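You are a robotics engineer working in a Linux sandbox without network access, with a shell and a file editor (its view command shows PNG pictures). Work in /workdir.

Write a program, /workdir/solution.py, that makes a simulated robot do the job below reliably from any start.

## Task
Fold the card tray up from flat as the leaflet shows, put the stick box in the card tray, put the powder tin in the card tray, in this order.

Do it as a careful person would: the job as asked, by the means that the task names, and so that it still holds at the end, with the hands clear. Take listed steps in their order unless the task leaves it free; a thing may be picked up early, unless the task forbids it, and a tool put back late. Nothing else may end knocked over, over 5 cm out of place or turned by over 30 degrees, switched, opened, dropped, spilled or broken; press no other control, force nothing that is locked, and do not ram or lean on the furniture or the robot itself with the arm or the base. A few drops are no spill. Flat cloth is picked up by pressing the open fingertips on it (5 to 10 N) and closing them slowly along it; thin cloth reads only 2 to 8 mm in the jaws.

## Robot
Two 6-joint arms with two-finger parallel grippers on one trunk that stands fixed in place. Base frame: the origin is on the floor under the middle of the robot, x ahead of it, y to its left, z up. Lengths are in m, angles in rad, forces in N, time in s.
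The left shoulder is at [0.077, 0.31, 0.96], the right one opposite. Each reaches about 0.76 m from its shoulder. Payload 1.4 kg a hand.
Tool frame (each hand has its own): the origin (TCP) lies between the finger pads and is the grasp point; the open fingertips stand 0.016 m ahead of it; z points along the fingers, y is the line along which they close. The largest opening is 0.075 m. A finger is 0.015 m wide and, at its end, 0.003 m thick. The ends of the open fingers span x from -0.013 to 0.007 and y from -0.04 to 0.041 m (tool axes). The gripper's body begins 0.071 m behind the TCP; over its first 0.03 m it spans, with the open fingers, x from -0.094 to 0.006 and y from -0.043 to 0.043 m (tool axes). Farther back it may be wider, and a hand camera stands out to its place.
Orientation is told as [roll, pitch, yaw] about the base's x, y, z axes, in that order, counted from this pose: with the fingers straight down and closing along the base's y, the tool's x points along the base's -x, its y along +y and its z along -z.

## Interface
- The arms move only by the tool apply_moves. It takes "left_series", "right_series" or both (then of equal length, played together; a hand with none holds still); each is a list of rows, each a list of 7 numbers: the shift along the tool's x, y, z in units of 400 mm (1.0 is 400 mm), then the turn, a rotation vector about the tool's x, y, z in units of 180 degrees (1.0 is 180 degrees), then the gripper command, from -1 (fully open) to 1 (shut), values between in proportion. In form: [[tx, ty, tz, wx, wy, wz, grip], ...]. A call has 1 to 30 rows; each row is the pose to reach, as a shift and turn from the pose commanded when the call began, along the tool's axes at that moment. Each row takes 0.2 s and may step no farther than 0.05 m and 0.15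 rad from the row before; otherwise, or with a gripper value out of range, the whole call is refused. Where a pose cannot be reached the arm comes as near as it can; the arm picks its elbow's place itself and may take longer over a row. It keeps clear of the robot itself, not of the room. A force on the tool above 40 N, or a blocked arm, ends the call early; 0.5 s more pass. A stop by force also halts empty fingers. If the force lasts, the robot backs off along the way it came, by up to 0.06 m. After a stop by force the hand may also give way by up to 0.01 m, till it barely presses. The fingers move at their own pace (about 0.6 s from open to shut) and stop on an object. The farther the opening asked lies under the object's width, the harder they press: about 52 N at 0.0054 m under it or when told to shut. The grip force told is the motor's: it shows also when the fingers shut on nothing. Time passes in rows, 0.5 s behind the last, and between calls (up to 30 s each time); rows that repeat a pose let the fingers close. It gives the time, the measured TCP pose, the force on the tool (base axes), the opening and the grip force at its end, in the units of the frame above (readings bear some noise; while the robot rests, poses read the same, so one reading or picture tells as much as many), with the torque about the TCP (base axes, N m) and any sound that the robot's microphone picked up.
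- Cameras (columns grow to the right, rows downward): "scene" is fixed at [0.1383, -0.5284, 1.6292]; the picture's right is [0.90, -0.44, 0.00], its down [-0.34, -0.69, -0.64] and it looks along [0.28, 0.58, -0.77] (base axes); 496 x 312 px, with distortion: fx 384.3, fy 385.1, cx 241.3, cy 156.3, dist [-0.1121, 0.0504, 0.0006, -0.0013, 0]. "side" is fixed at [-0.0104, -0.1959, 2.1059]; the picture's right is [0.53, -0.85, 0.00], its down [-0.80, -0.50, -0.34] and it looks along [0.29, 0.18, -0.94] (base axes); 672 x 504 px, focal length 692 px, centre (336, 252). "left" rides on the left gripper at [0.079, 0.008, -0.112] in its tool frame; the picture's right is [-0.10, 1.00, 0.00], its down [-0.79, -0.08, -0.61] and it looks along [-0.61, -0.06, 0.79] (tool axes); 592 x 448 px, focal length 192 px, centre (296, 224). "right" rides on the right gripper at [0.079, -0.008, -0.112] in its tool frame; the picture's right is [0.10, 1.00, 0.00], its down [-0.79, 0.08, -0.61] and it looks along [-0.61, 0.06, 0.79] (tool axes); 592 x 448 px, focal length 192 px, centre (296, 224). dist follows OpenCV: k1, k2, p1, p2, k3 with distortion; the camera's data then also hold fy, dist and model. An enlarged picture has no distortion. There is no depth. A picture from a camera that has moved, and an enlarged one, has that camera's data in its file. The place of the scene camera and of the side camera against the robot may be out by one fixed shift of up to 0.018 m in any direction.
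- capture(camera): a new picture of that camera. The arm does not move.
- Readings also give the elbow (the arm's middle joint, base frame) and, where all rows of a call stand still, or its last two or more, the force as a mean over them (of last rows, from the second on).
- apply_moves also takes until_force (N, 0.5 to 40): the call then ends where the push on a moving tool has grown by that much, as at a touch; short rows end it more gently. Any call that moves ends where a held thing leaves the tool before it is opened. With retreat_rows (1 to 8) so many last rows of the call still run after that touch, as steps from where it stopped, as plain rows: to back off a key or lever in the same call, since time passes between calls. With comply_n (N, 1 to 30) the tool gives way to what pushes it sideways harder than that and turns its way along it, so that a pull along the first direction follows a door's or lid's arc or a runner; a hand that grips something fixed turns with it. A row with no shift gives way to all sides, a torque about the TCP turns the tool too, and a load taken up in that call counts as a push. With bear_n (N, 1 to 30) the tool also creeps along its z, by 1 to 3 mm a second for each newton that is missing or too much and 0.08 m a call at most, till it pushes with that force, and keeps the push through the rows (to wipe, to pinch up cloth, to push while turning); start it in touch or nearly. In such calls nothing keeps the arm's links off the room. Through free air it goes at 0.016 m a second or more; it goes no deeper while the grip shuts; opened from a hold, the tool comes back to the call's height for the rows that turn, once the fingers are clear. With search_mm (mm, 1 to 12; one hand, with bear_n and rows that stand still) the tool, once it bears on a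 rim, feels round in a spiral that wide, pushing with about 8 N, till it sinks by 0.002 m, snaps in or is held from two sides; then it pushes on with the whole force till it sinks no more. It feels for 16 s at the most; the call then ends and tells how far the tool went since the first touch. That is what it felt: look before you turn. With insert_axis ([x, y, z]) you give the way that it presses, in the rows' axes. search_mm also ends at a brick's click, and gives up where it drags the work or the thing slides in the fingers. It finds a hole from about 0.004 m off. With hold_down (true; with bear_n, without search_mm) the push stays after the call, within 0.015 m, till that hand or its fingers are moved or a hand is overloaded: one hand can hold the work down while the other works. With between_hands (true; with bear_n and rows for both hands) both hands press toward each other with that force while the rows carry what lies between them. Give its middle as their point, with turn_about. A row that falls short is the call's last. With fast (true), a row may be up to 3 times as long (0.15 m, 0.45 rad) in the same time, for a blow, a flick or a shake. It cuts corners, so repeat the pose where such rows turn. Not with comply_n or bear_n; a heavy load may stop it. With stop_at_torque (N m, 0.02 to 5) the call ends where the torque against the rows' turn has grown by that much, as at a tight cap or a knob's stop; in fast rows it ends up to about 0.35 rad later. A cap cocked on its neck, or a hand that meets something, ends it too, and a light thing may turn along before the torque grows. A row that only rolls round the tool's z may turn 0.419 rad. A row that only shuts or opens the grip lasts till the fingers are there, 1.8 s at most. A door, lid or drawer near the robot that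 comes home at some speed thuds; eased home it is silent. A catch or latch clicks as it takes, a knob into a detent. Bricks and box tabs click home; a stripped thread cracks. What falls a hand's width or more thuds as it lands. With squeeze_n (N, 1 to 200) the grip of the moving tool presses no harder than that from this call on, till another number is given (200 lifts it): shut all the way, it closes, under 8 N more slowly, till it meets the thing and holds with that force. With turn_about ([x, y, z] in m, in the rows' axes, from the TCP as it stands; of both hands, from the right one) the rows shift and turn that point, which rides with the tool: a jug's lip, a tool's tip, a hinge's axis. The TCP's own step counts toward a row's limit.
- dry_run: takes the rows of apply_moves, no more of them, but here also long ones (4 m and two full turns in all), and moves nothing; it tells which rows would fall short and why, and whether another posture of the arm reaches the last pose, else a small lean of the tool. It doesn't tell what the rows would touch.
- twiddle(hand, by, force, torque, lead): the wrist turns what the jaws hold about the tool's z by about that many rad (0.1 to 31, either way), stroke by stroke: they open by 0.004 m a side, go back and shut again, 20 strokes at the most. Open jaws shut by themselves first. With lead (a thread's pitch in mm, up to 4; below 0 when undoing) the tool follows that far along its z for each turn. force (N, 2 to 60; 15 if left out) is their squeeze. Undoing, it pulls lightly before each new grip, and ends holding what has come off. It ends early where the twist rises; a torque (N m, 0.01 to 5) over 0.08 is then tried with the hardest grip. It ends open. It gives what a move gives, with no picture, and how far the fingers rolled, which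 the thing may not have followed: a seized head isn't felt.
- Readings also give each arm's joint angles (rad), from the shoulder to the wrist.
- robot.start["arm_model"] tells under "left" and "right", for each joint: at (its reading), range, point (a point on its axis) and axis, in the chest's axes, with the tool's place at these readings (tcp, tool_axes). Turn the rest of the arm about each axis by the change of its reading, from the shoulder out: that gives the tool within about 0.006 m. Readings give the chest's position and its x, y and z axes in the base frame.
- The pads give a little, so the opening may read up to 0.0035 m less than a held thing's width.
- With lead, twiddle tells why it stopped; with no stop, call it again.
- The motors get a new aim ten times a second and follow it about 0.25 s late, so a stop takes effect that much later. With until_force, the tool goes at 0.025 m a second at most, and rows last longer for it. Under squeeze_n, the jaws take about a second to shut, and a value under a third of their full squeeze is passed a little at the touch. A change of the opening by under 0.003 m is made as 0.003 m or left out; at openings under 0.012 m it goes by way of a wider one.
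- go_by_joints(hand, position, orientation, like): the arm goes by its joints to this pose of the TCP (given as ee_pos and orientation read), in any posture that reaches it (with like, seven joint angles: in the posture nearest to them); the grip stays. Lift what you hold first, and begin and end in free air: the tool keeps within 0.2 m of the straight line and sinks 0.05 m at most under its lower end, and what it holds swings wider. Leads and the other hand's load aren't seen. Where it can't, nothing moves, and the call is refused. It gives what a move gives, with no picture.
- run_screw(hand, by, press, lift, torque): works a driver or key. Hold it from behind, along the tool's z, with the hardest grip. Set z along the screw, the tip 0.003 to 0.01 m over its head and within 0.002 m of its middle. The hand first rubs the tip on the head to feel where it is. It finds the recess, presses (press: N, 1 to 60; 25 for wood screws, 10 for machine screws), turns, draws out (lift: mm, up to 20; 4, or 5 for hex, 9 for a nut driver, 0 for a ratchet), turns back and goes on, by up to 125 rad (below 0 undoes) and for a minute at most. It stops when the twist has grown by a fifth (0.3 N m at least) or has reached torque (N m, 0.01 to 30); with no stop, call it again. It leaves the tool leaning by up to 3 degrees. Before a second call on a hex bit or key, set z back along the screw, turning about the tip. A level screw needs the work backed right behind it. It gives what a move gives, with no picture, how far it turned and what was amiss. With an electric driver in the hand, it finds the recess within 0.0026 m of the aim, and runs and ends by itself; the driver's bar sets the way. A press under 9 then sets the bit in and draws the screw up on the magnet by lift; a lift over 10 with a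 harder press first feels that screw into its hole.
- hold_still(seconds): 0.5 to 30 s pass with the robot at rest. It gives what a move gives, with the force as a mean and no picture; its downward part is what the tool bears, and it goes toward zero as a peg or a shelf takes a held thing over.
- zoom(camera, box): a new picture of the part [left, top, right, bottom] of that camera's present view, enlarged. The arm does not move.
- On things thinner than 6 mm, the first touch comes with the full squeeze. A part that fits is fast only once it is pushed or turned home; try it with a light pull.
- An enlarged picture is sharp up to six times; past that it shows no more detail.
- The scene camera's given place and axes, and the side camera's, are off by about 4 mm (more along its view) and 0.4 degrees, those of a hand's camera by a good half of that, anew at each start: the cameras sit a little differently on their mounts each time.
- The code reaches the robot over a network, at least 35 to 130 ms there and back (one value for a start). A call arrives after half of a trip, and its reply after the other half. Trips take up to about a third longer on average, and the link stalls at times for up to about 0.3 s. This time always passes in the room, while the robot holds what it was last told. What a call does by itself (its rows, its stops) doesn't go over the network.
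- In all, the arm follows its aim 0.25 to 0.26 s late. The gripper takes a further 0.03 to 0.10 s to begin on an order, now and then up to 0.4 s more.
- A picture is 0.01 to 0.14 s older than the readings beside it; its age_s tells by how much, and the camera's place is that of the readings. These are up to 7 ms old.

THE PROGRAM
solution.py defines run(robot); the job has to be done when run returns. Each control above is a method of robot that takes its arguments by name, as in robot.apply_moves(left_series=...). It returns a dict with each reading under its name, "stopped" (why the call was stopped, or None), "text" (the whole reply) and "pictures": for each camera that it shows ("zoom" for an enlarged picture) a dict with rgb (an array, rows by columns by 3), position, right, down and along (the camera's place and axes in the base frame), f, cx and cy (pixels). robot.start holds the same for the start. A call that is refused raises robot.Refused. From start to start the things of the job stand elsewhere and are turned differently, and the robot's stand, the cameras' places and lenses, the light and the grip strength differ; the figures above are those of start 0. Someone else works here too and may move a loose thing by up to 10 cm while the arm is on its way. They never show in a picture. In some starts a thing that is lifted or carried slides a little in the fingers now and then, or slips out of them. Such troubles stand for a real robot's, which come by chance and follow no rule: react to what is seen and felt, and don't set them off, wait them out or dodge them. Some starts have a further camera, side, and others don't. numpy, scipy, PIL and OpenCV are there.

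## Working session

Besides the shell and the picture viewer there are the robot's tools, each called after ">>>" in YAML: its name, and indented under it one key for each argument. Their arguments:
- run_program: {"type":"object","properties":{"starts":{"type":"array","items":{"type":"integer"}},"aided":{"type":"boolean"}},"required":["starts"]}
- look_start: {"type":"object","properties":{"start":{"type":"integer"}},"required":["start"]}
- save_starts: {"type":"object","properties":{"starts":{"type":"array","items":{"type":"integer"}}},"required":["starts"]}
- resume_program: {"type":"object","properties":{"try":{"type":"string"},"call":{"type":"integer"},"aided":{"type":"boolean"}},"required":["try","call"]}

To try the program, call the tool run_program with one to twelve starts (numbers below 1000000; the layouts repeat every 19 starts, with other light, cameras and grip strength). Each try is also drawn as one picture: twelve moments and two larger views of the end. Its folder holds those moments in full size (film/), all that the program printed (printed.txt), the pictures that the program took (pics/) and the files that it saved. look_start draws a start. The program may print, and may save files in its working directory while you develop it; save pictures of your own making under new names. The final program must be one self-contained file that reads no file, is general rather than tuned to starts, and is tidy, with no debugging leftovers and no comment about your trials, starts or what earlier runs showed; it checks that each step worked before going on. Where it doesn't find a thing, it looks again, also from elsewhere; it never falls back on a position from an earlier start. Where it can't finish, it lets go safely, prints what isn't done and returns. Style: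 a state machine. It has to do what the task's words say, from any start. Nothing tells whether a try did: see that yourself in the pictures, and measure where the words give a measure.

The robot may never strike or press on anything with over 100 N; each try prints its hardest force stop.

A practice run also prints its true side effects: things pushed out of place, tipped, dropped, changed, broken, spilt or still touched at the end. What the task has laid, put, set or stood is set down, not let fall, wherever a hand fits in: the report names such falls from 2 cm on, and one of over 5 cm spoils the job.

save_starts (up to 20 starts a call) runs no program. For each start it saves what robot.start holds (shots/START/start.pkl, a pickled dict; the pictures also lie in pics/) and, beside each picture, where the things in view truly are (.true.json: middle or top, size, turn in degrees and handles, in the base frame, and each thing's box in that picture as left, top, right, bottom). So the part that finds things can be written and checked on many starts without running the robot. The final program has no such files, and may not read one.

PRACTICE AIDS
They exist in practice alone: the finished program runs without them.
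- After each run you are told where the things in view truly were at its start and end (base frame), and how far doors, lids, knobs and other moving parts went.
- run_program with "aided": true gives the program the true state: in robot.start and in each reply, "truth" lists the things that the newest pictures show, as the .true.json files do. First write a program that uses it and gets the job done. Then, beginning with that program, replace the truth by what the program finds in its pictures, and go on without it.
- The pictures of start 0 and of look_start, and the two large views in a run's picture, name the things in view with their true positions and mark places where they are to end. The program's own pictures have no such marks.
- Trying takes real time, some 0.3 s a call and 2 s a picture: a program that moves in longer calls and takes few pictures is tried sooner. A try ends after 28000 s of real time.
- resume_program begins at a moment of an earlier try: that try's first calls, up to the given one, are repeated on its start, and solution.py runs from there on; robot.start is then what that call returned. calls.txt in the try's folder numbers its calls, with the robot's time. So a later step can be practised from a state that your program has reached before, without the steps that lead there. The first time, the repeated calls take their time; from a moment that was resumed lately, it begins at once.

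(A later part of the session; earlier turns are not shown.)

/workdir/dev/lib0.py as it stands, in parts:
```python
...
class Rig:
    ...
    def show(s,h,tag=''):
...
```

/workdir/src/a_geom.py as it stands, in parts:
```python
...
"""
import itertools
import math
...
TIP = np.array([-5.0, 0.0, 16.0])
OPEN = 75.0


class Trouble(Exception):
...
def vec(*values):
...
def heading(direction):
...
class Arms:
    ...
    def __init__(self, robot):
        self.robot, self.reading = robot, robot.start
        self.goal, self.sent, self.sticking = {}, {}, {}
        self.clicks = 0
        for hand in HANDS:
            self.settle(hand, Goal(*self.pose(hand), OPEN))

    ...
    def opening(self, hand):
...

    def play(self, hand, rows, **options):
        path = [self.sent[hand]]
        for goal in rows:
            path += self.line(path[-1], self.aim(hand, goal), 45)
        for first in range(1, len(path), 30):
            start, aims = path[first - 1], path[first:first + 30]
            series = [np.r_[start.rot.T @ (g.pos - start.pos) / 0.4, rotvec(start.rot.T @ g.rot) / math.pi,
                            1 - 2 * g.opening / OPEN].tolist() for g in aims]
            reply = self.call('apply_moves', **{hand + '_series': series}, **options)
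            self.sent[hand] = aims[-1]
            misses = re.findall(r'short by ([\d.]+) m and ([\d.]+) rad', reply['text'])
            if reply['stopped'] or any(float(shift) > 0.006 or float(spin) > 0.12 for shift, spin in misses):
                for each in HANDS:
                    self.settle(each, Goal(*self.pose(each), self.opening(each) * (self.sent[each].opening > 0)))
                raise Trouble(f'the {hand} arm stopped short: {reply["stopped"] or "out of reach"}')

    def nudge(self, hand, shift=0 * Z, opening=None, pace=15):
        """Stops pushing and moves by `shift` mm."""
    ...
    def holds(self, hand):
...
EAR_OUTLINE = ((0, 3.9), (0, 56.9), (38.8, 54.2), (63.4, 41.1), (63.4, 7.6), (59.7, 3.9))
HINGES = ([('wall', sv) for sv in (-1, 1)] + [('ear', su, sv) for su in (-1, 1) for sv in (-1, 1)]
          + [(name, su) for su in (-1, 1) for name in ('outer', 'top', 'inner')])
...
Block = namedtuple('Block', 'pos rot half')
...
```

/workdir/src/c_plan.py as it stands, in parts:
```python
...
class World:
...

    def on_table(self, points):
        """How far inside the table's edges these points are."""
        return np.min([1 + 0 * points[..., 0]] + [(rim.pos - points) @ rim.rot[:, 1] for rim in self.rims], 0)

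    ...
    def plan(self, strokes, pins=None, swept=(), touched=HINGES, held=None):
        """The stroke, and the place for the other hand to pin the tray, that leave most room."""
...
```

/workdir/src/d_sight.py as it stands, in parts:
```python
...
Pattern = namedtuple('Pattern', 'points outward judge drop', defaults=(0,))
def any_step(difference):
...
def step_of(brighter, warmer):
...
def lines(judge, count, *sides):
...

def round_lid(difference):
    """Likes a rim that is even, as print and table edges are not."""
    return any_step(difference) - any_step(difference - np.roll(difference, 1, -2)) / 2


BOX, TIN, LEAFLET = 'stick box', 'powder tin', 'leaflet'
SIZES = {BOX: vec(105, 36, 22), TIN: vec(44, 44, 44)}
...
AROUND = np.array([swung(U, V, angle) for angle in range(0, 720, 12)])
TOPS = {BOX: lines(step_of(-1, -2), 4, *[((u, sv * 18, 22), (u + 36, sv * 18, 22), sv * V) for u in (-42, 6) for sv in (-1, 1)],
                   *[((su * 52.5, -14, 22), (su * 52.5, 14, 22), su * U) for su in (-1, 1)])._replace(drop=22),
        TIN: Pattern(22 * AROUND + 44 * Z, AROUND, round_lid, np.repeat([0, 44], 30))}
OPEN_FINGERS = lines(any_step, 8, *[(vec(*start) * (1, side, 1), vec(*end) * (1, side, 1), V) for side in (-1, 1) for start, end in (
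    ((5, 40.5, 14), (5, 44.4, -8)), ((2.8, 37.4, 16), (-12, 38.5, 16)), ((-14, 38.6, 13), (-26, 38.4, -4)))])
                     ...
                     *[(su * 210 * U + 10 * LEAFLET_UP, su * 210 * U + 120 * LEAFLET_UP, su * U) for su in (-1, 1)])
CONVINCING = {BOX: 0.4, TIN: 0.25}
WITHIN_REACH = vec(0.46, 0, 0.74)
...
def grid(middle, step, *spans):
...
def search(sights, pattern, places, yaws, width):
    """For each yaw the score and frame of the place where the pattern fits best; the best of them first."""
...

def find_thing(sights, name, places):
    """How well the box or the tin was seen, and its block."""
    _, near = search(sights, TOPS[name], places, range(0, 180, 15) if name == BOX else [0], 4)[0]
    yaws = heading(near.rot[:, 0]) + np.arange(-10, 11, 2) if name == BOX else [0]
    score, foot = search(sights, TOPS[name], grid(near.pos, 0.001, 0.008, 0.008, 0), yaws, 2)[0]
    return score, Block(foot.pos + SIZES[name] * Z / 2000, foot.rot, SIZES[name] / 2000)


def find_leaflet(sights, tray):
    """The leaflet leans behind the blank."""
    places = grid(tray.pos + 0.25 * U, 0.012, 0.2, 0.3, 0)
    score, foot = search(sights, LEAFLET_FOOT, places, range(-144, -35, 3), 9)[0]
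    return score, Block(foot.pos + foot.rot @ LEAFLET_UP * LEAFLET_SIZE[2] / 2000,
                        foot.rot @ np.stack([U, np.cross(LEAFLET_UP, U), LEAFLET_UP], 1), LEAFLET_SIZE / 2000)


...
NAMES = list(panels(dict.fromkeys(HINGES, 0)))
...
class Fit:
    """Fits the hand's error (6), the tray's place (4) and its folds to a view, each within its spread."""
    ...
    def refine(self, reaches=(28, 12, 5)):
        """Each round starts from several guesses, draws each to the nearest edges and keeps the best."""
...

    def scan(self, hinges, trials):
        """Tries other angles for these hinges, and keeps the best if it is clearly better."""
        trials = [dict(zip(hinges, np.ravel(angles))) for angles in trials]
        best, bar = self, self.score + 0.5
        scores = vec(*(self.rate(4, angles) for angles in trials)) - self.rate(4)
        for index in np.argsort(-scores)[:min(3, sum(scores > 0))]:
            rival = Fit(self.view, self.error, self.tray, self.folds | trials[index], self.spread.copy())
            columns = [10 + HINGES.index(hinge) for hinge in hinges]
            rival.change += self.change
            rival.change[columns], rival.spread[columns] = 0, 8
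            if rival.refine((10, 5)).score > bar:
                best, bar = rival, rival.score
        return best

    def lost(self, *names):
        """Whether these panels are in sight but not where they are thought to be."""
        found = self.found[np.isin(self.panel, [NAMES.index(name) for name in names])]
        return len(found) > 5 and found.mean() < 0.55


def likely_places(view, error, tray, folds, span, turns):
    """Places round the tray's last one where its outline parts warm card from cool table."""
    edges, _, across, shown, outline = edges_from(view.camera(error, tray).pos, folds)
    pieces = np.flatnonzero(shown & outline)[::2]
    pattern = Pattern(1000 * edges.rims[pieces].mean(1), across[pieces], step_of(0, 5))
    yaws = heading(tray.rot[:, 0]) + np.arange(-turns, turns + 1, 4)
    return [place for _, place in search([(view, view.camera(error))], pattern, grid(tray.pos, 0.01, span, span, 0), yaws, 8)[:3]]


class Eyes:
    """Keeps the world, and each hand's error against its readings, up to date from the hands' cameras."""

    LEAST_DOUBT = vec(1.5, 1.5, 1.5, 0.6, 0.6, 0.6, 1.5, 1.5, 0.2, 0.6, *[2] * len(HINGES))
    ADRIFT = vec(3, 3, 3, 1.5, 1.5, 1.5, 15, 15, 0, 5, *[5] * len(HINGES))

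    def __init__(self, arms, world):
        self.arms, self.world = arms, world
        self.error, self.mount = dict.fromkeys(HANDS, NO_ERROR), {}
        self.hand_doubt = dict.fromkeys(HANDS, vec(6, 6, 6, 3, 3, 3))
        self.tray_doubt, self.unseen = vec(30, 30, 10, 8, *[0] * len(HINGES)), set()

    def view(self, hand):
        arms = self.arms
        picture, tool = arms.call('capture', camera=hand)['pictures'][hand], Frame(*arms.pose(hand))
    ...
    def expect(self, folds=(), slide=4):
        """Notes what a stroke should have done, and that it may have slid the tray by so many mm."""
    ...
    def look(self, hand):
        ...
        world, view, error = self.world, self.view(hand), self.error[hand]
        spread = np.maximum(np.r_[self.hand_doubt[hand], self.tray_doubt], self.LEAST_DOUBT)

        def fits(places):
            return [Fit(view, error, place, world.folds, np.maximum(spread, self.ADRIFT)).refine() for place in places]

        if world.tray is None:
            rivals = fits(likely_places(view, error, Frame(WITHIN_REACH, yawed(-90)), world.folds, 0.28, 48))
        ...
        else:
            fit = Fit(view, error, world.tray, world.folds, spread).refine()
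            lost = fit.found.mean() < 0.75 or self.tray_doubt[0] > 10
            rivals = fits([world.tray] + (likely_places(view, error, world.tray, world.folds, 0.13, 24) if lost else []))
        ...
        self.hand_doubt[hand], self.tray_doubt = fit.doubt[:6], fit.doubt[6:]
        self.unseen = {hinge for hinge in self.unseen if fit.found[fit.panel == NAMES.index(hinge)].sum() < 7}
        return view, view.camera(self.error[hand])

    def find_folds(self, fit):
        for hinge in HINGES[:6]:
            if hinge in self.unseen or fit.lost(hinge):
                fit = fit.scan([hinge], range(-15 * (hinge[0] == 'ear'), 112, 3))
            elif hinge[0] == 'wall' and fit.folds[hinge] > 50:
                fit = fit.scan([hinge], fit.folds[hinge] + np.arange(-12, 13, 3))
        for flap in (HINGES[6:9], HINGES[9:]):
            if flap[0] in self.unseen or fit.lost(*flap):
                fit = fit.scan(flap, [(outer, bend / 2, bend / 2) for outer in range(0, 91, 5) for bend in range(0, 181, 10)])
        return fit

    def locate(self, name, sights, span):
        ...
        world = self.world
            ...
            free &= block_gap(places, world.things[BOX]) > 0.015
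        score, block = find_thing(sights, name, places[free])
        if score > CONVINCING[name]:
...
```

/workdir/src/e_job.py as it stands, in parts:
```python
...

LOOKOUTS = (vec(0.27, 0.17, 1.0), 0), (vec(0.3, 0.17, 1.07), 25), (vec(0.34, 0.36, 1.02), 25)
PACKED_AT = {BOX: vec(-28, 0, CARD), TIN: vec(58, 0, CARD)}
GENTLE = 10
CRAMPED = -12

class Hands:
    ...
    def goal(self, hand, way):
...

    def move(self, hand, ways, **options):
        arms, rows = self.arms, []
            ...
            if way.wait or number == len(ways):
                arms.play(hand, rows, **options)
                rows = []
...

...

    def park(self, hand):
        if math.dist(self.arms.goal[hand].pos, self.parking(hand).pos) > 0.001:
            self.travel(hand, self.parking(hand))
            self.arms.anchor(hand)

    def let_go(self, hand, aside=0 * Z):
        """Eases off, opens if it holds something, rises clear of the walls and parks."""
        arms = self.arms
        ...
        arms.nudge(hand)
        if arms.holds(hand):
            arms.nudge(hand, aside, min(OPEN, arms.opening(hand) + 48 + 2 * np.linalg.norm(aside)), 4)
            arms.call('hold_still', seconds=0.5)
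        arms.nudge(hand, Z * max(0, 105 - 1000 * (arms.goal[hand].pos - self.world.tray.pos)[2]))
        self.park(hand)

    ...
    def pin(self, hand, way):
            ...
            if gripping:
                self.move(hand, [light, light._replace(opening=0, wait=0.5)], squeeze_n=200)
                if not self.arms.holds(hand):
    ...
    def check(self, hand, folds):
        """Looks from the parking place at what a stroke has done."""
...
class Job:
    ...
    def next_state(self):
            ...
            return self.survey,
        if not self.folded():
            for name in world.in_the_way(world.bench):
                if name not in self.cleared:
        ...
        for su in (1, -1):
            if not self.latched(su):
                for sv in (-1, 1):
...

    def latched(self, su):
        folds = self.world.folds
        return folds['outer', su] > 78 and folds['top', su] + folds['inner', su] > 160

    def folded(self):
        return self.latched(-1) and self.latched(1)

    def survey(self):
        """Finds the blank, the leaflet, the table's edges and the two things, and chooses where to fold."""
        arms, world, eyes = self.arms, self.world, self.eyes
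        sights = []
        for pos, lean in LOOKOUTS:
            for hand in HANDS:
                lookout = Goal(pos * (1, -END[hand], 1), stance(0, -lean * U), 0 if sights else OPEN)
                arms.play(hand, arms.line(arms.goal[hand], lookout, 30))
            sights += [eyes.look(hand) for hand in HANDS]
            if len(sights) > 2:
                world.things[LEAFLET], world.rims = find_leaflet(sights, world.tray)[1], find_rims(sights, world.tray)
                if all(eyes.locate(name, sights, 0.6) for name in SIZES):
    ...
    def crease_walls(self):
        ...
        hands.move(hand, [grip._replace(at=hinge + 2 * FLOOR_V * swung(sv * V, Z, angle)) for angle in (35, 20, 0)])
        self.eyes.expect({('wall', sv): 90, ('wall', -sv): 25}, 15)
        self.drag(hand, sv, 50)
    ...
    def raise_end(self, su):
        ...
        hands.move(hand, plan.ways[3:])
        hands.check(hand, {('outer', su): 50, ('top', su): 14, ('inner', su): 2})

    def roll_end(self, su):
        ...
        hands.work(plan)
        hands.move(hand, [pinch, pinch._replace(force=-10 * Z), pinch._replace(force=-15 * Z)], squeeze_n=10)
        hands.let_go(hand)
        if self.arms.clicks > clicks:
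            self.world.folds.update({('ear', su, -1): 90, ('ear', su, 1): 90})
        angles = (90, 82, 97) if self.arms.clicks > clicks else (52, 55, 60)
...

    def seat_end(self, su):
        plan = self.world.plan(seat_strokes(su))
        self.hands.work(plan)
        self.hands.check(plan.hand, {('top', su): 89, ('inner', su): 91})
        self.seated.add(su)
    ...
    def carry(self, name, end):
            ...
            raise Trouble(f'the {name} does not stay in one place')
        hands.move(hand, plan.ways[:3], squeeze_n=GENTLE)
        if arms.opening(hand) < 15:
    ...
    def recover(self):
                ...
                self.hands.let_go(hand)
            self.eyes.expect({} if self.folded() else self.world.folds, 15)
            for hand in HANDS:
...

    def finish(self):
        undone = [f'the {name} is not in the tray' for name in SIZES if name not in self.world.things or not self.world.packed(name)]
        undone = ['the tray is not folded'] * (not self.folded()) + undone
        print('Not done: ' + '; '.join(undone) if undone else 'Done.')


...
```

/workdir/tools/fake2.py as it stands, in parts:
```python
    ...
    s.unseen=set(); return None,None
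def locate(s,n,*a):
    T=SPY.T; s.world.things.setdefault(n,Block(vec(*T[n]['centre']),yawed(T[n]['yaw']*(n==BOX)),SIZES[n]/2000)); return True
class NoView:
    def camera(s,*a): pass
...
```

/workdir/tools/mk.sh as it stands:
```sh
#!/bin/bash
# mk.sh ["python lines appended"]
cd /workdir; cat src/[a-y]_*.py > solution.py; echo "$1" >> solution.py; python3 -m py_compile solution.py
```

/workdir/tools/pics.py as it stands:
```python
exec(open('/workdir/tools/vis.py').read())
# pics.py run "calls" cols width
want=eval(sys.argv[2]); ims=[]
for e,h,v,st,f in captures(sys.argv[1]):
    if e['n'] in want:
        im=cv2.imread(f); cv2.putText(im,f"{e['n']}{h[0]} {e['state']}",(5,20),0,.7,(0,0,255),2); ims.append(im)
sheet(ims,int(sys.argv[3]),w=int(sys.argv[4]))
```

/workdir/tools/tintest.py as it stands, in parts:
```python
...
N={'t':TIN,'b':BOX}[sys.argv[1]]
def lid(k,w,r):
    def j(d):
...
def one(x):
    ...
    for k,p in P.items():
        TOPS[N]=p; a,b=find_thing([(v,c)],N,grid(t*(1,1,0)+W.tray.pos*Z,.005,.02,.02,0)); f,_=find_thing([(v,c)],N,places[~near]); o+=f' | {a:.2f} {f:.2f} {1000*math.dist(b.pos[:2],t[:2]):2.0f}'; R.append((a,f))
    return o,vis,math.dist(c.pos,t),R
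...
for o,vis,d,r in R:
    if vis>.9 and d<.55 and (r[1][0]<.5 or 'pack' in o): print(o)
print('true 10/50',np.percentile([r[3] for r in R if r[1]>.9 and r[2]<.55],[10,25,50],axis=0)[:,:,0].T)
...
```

```bash
cd /workdir && python3 - <<'E'
def sub(f,*pairs):
    s=open(f).read()
    for a,b in pairs:
        assert s.count(a)==1,(f,a,s.count(a)); s=s.replace(a,b)
    open(f,'w').write(s)
open('tools/sub.py','w').write('''def sub(f,*pairs):
    f='/workdir/src/'+{'a':'a_geom','c':'c_plan','d':'d_sight','e':'e_job','y':'y_truth'}[f]+'.py'; s=open(f).read()
    for p in pairs:
        if len(p)==2: a,b=p; assert s.count(a)==1,(f,a,s.count(a)); s=s.replace(a,b)
        else: a,z,b=p; assert s.count(a)==1,(f,a,s.count(a)); i=s.index(a); j=s.index(z,i+1); s=s[:i]+b+s[j:]
    open(f,'w').write(s)
''')
exec(open('tools/sub.py').read())
sub('d',('def round_lid','BOX, TIN, LEAFLET =','''def dark_box(difference):
    """Both long sides have to be darker and bluer than the ground; either end may bear a bright band."""
    marks = step_of(-1, -2)(difference)
    return np.hstack([np.minimum(marks[:, :8], marks[:, 8:16])] * 2 + [abs(marks[:, 16:]) / 2])


def bright_lid(difference):
    """The lid has to be brighter than the ground all the way round; the foot need only show."""
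    lid = step_of(8, 0)(difference[:, :30])
    return np.hstack([1.5 * np.minimum(lid, np.roll(lid, 8, 1)), any_step(difference[:, 30:]) / 2])


'''),
('TOPS = {','OPEN_FINGERS','''TOPS = {BOX: lines(dark_box, 4, *[((u, sv * 18, 22), (u + 33, sv * 18, 22), sv * V) for sv in (-1, 1) for u in (-38, 5)],
                   *[((su * 52.5, -14, 22), (su * 52.5, 14, 22), su * U) for su in (-1, 1)])._replace(drop=22),
        TIN: Pattern(22 * AROUND + 44 * Z, AROUND, bright_lid, np.repeat([0, 44], 30))}
'''),
('{BOX: 0.4, TIN: 0.25}','{BOX: 0.28, TIN: 0.42}'),
('def find_thing','def find_leaflet','''def find_thing(sight, name, places):
    """How well the box or the tin was seen, and its block."""
    _, near = search([sight], TOPS[name], places, range(0, 180, 15) if name == BOX else [0], 4)[0]
    yaws = heading(near.rot[:, 0]) + np.arange(-10, 11, 2) if name == BOX else [0]
    score, foot = search([sight], TOPS[name], grid(near.pos, 0.001, 0.014, 0.014, 0), yaws, 1.5)[0]
    return score, Block(foot.pos + SIZES[name] * Z / 2000, foot.rot, SIZES[name] / 2000)


'''),
("""        spread = np.maximum(np.r_[self.hand_doubt[hand], self.tray_doubt], self.LEAST_DOUBT)

        def fits(places):
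            return [Fit(view, error, place, world.folds, np.maximum(spread, self.ADRIFT)).refine() for place in places]
""","""        spread = np.maximum(np.r_[self.hand_doubt[hand], self.tray_doubt], self.LEAST_DOUBT)
        stiff = vec(*[1] * 10, *(0.1 if hinge in world.fast_folds().keys() - self.unseen else 1 for hinge in HINGES))

        def fits(places):
            return [Fit(view, error, place, world.folds, np.maximum(spread, self.ADRIFT) * stiff).refine() for place in places]
"""),
("world.folds, spread).refine()\n            lost","world.folds, spread * stiff).refine()\n            lost"),
("        self.unseen = {hinge for hinge in self.unseen if","        return view, view.camera","""        for part in PARTS:
            if fit.found[fit.pieces(part)].sum() > 6:
                self.unseen -= set(part)
        world.folds.update(world.fast_folds())
"""),
("    def lost(self, *names)","def likely_places","""    def pieces(self, names):
        return np.isin(self.panel, [NAMES.index(name) for name in names])

    def lost(self, names):
        \"\"\"Whether these panels are in sight but not where they are thought to be.\"\"\"
        found = self.found[self.pieces(names)]
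        return len(found) > 5 and found.mean() < 0.55


"""),
("def scan(self, hinges, trials):","def scan(self, hinges, trials, margin):"),
("keeps the best if it is clearly better","keeps the best if it is better by the margin"),
("self.score + 0.5","self.score + margin"),
("    def find_folds","    def locate","""    def find_folds(self, fit):
        for part in PARTS:
            kind, angle, touched = part[0][0], fit.folds[part[0]], part[0] in self.unseen
            if touched or fit.lost(part) and angle > 15 and part[0] not in self.world.fast_folds():
                fit = fit.scan(part, self.TRIALS[kind], 0.5 if touched else 1.5)
            elif kind == 'wall' and angle > 50:
                fit = fit.scan(part, angle + np.arange(-12, 13, 3), 0.5)
        return fit

"""),
("*[5] * len(HINGES))\n","""*[5] * len(HINGES))
    TRIALS = {'wall': range(0, 112, 3), 'ear': range(-15, 112, 3),
              'outer': [(outer, bend / 2, bend / 2) for outer in range(0, 91, 5) for bend in range(0, 181, 10)]}
"""),
("        score, block = find_thing(sights, name, places[free])","\n\n\n","""        found = [(*find_thing(sight, name, places[free]), sight[1]) for sight in sights]
        found = [(score - math.dist(camera.pos, block.pos) / 3, block) for score, block, camera in found if score > CONVINCING[name]]
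        if found:
            world.things[name] = max(found, key=lambda entry: entry[0])[1]
        return bool(found)"""))
sub('a',("HINGES = ([('wall'","\nFrame =","""FLAPS = {su: [(name, su) for name in ('outer', 'top', 'inner')] for su in (-1, 1)}
PARTS = [[('wall', sv)] for sv in (-1, 1)] + [[('ear', su, sv)] for su in (-1, 1) for sv in (-1, 1)] + list(FLAPS.values())
HINGES = sum(PARTS, [])
"""))
sub('c',("    def on_table(self","""    def latched(self, su):
        outer, top, inner = (self.folds[hinge] for hinge in FLAPS[su])
        return outer > 78 and top + inner > 160

    def folded(self):
        return self.latched(-1) and self.latched(1)

    def fast_folds(self):
        \"\"\"The folds that keep their angle whatever brushes them: of latched ends, and of ends never bent.\"\"\"
        folds = {}
        for su, flap in FLAPS.items():
            if self.latched(su):
                folds |= dict.fromkeys(flap + [('ear', su, -1), ('ear', su, 1)], 90.0)
            elif sum(self.folds[hinge] for hinge in flap) < 8:
                folds |= dict.fromkeys(flap, 0.0)
        return folds

    def on_table(self"""))
sub('e',("    def latched(self, su)","    def survey",""),
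("if not self.folded():\n            for name","if not world.folded():\n            for name"),("not self.latched(su)","not world.latched(su)"),
("(vec(0.3, 0.17, 1.07), 25), (vec(0.34, 0.36, 1.02), 25)","(vec(0.35, 0.2, 1.0), 12), (vec(0.37, 0.36, 1.0), 12)"),
("        if arms.holds(hand):\n            arms.nudge(hand, aside","""        if arms.holds(hand) and arms.opening(hand) > 18:
            with contextlib.suppress(Trouble):
                arms.nudge(hand, Z * min(0, 20 - self.height(hand)), pace=4)
        if arms.holds(hand):
            arms.nudge(hand, aside"""),
("105 - 1000 * (arms.goal[hand].pos - self.world.tray.pos)[2]))","105 - self.height(hand)))"),
("Eases off, opens if it holds something,","Eases off, sets down and releases what it holds,"),
("    def let_go(self","""    def height(self, hand):
        return 1000 * (self.arms.goal[hand].pos + self.eyes.error[hand].pos - self.world.tray.pos)[2]

    def let_go(self"""),
("        if self.arms.clicks > clicks:\n","    def seat_end","""        hands.check(hand, dict(zip(FLAPS[su], (90, 82, 97) if self.arms.clicks > clicks else (52, 55, 60))))

"""),
("{('top', su): 89, ('inner', su): 91}","{}"),
("{('outer', su): 50, ('top', su): 14, ('inner', su): 2}","dict(zip(FLAPS[su], (50, 17, 2)))"),
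("('wall', -sv): 25}","('wall', -sv): 28}"),
("self.eyes.expect({} if self.folded() else self.world.folds, 15)","fast = self.world.fast_folds()\n            self.eyes.expect({hinge: angle for hinge, angle in self.world.folds.items() if not fast.get(hinge)}, 15)"),
("(not self.folded())","(not self.world.folded())"),
("    def finish(self):\n","""    def finish(self):
        for hand in HANDS * (self.world.bench is not None):
            with contextlib.suppress(Trouble):
                self.hands.let_go(hand)
"""),
(", squeeze_n=200)",")"),
("hands.move(hand, [pinch, pinch._replace(force=-10 * Z), pinch._replace(force=-15 * Z)], squeeze_n=10)","self.arms.squeeze[hand] = GENTLE\n        hands.move(hand, [pinch, pinch._replace(force=-10 * Z), pinch._replace(force=-15 * Z)])"),
("hands.move(hand, plan.ways[:3], squeeze_n=GENTLE)","arms.squeeze[hand] = GENTLE\n        hands.move(hand, plan.ways[:3])"),
("def move(self, hand, ways, **options)","def move(self, hand, ways)"),("arms.play(hand, rows, **options)","arms.play(hand, rows)"),
("    def park(self, hand):\n","    def park(self, hand):\n        self.arms.squeeze[hand] = FIRM\n"),
("GENTLE = 10\n",""))
sub('a',("import itertools","import contextlib\nimport itertools"),("OPEN = 75.0\n","OPEN = 75.0\nGENTLE, FIRM = 10, 200\n"),
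("        self.clicks = 0\n","        self.squeeze, self.clicks = dict.fromkeys(HANDS, FIRM), 0\n"),
("def play(self, hand, rows, **options)","def play(self, hand, rows)"),("series}, **options)","series}, squeeze_n=self.squeeze[hand])"))
E
python3 - <<'E'
s=open('/workdir/tools/tintest.py').read()
a=s.index('def lid('); b=s.index('def one')
s=s[:a]+"P={'now':TOPS[N]}\n"+s[b:]
s=s.replace("[(v,c)],N","(v,c),N").replace("r[1][0]<.5","r[0][0]<CONVINCING[N]+.05")
open('/workdir/tools/tintest.py','w').write(s)
E
export OMP_NUM_THREADS=1; for k in t b; do python3 tools/tintest.py $k | cut -c1-150 | sed 's/ \+/ /g'; done; tools/mk.sh "MAX_TROUBLE=3"; cat tools/fake2.py | head -40
```

```text
063_start4@345l clear d0.42 vis1.0 | 0.05 0.26 24
063_start4@353l clear d0.43 vis1.0 | 0.05 0.34 18
063_start4@361l clear d0.43 vis1.0 | 0.04 0.30 35
063_start4@369l clear d0.43 vis1.0 | 0.05 0.25 35
063_start4@377l clear d0.43 vis1.0 | 0.04 0.24 35
063_start4@393r pack d0.18 vis1.0 | 0.63 0.19 9
063_start4@404r pack d0.20 vis1.0 | 0.60 0.30 2
063_start4@408l clear d0.26 vis1.0 | 0.46 0.30 10
063_start4@434l pack d0.30 vis1.0 | 0.41 0.24 19
s2r d0.45 vis1.0 | 0.28 0.10 1
s13r d0.34 vis1.0 | 0.37 0.29 1
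s32r d0.34 vis1.0 | 0.47 0.15 2
true 10/50 [[0.0512 0.4639 0.5877]]
['now'] false 50/90/max [[0.2445 0.3552 0.5073]]
063_start4@328l pack d0.21 vis1.0 | 0.48 0.09 3
063_start4@330l pack d0.21 vis1.0 | 0.47 0.09 3
063_start4@341l pack d0.23 vis1.0 | 0.51 0.11 2
063_start4@345l clear d0.16 vis1.0 | 0.32 0.12 12
063_start4@353l clear d0.17 vis1.0 | 0.31 0.12 10
063_start4@361l clear d0.17 vis1.0 | 0.32 0.12 11
063_start4@400r pack d0.29 vis1.0 | 0.17 0.11 34
063_start4@404r pack d0.28 vis1.0 | 0.49 0.12 7
063_start4@408l clear d0.17 vis1.0 | 0.31 0.09 11
063_start4@434l pack d0.20 vis1.0 | 0.56 0.10 7
true 10/50 [[0.3484 0.4746 0.5041]]
['now'] false 50/90/max [[0.1048 0.1767 0.244 ]]
"""plans the whole job offline: python3 tools/fake2.py "range(19)" [v]"""
exec(open('/workdir/tools/vis.py').read())
from multiprocessing import Pool
class Fake:
    class Refused(Exception): pass
    def __init__(s,n): s.start,T=shot(n); s.start['truth']=list(T.values()); s.rows=0; s.n=n; s.worst=(99,'')
    def apply_moves(s,**k):
        r=dict(s.start,stopped=None,truth=[],pictures={},text=''); G=J.arms.goal
        for h in HANDS:
            r[h+'_ee_pos']=G[h].pos; r[h+'_orientation']=OLD['to_rpy'](G[h].rot); r[h+'_grip_width']=G[h].opening/1000 or (.036 if SPY.state[:4] in('pack','clea') else .002)
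            if h+'_series' in k:
                a=np.vstack([np.zeros(7),k[h+'_series']]); s.rows+=len(a)-1; Q=Rotation.from_rotvec(a[:,3:6]*math.pi)
                if np.linalg.norm(np.diff(a[:,:3],axis=0),axis=1).max()*.4>.05 or (Q[:-1].inv()*Q[1:]).magnitude().max()>.15: say('STEP TOO LONG')
        if k.get('squeeze_n')==10 and 'roll' in SPY.state: J.arms.clicks+=2
        return r
    def go_by_joints(s,**k): return dict(stopped=None)
    hold_still=capture=go_by_joints
def look(s,h):
    if s.world.tray is None: s.world.tray=Frame(*OLD['tray_truth'](SPY.T))
    s.unseen=set(); return None,None
def locate(s,n,*a):
    T=SPY.T; s.world.things.setdefault(n,Block(vec(*T[n]['centre']),yawed(T[n]['yaw']*(n==BOX)),SIZES[n]/2000)); return True
class NoView:
    def camera(s,*a): pass
Eyes.look,Eyes.locate,Eyes.view=look,locate,lambda s,h:NoView()
table=lambda:rich(pickle.load(open(f'/workdir/shots/{SPY.r.n}/table.pkl','rb')))
find_leaflet=lambda *a:(1,table()[0]); find_rims=lambda *a:table()[1]
CRAMPED=-999
@wrap(World,'plan')
def _(old,s,*a,**k):
    p=old(s,*a,**k)
    WHY[id(p.ways)]=why(s,p,k.get('touched',HINGES))
    if 'touched' in k and not SPY.plan: SPY.plan=f'room {p.room:.0f} <{WHY[id(p.ways)]}> {p.hand[0]} {p.room-p.score:.0f}'
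    return p
WHY={}
def why(W,p,touched):
    R={}; B={}
    for tag,h,ways,t in [('',p.hand,p.ways,touched)]+([('P',OTHER[p.hand],[p.pin],HINGES[:2] if p.pin.at[2]>20 else ())] if p.pin else []):
        g=goal_of(W.tray,stacked(ways)); q=joints(h,g.pos,g.rot); q=np.stack([q,strained(h,q,g.wrench)]); b=B[tag]=arm_balls(h,q,g.opening)
        for j in range(6): R[f'{tag}j{j+1}']=2*np.degrees(np.minimum(q-JOINT_LOW,JOINT_HIGH-q)[...,j]).min()
```

```bash
cd /workdir && sed -i 's/{BOX: 0.28, TIN: 0.42}/{BOX: 0.26, TIN: 0.4}/' src/d_sight.py && tools/mk.sh "MAX_TROUBLE=3" && OMP_NUM_THREADS=1 python3 tools/fake2.py "[0,5]" | cut -c1-250 | tail -8
```

```text
0 [380   0] 0: clearbox 17j4, raise+ 8arms, roll+ 6inner, raise- 8arms, roll- 6inner, 
5 [380 -15] 0: raise+ 9arms, roll+ 6inner, raise- 8arms, roll- 6inner, 
```

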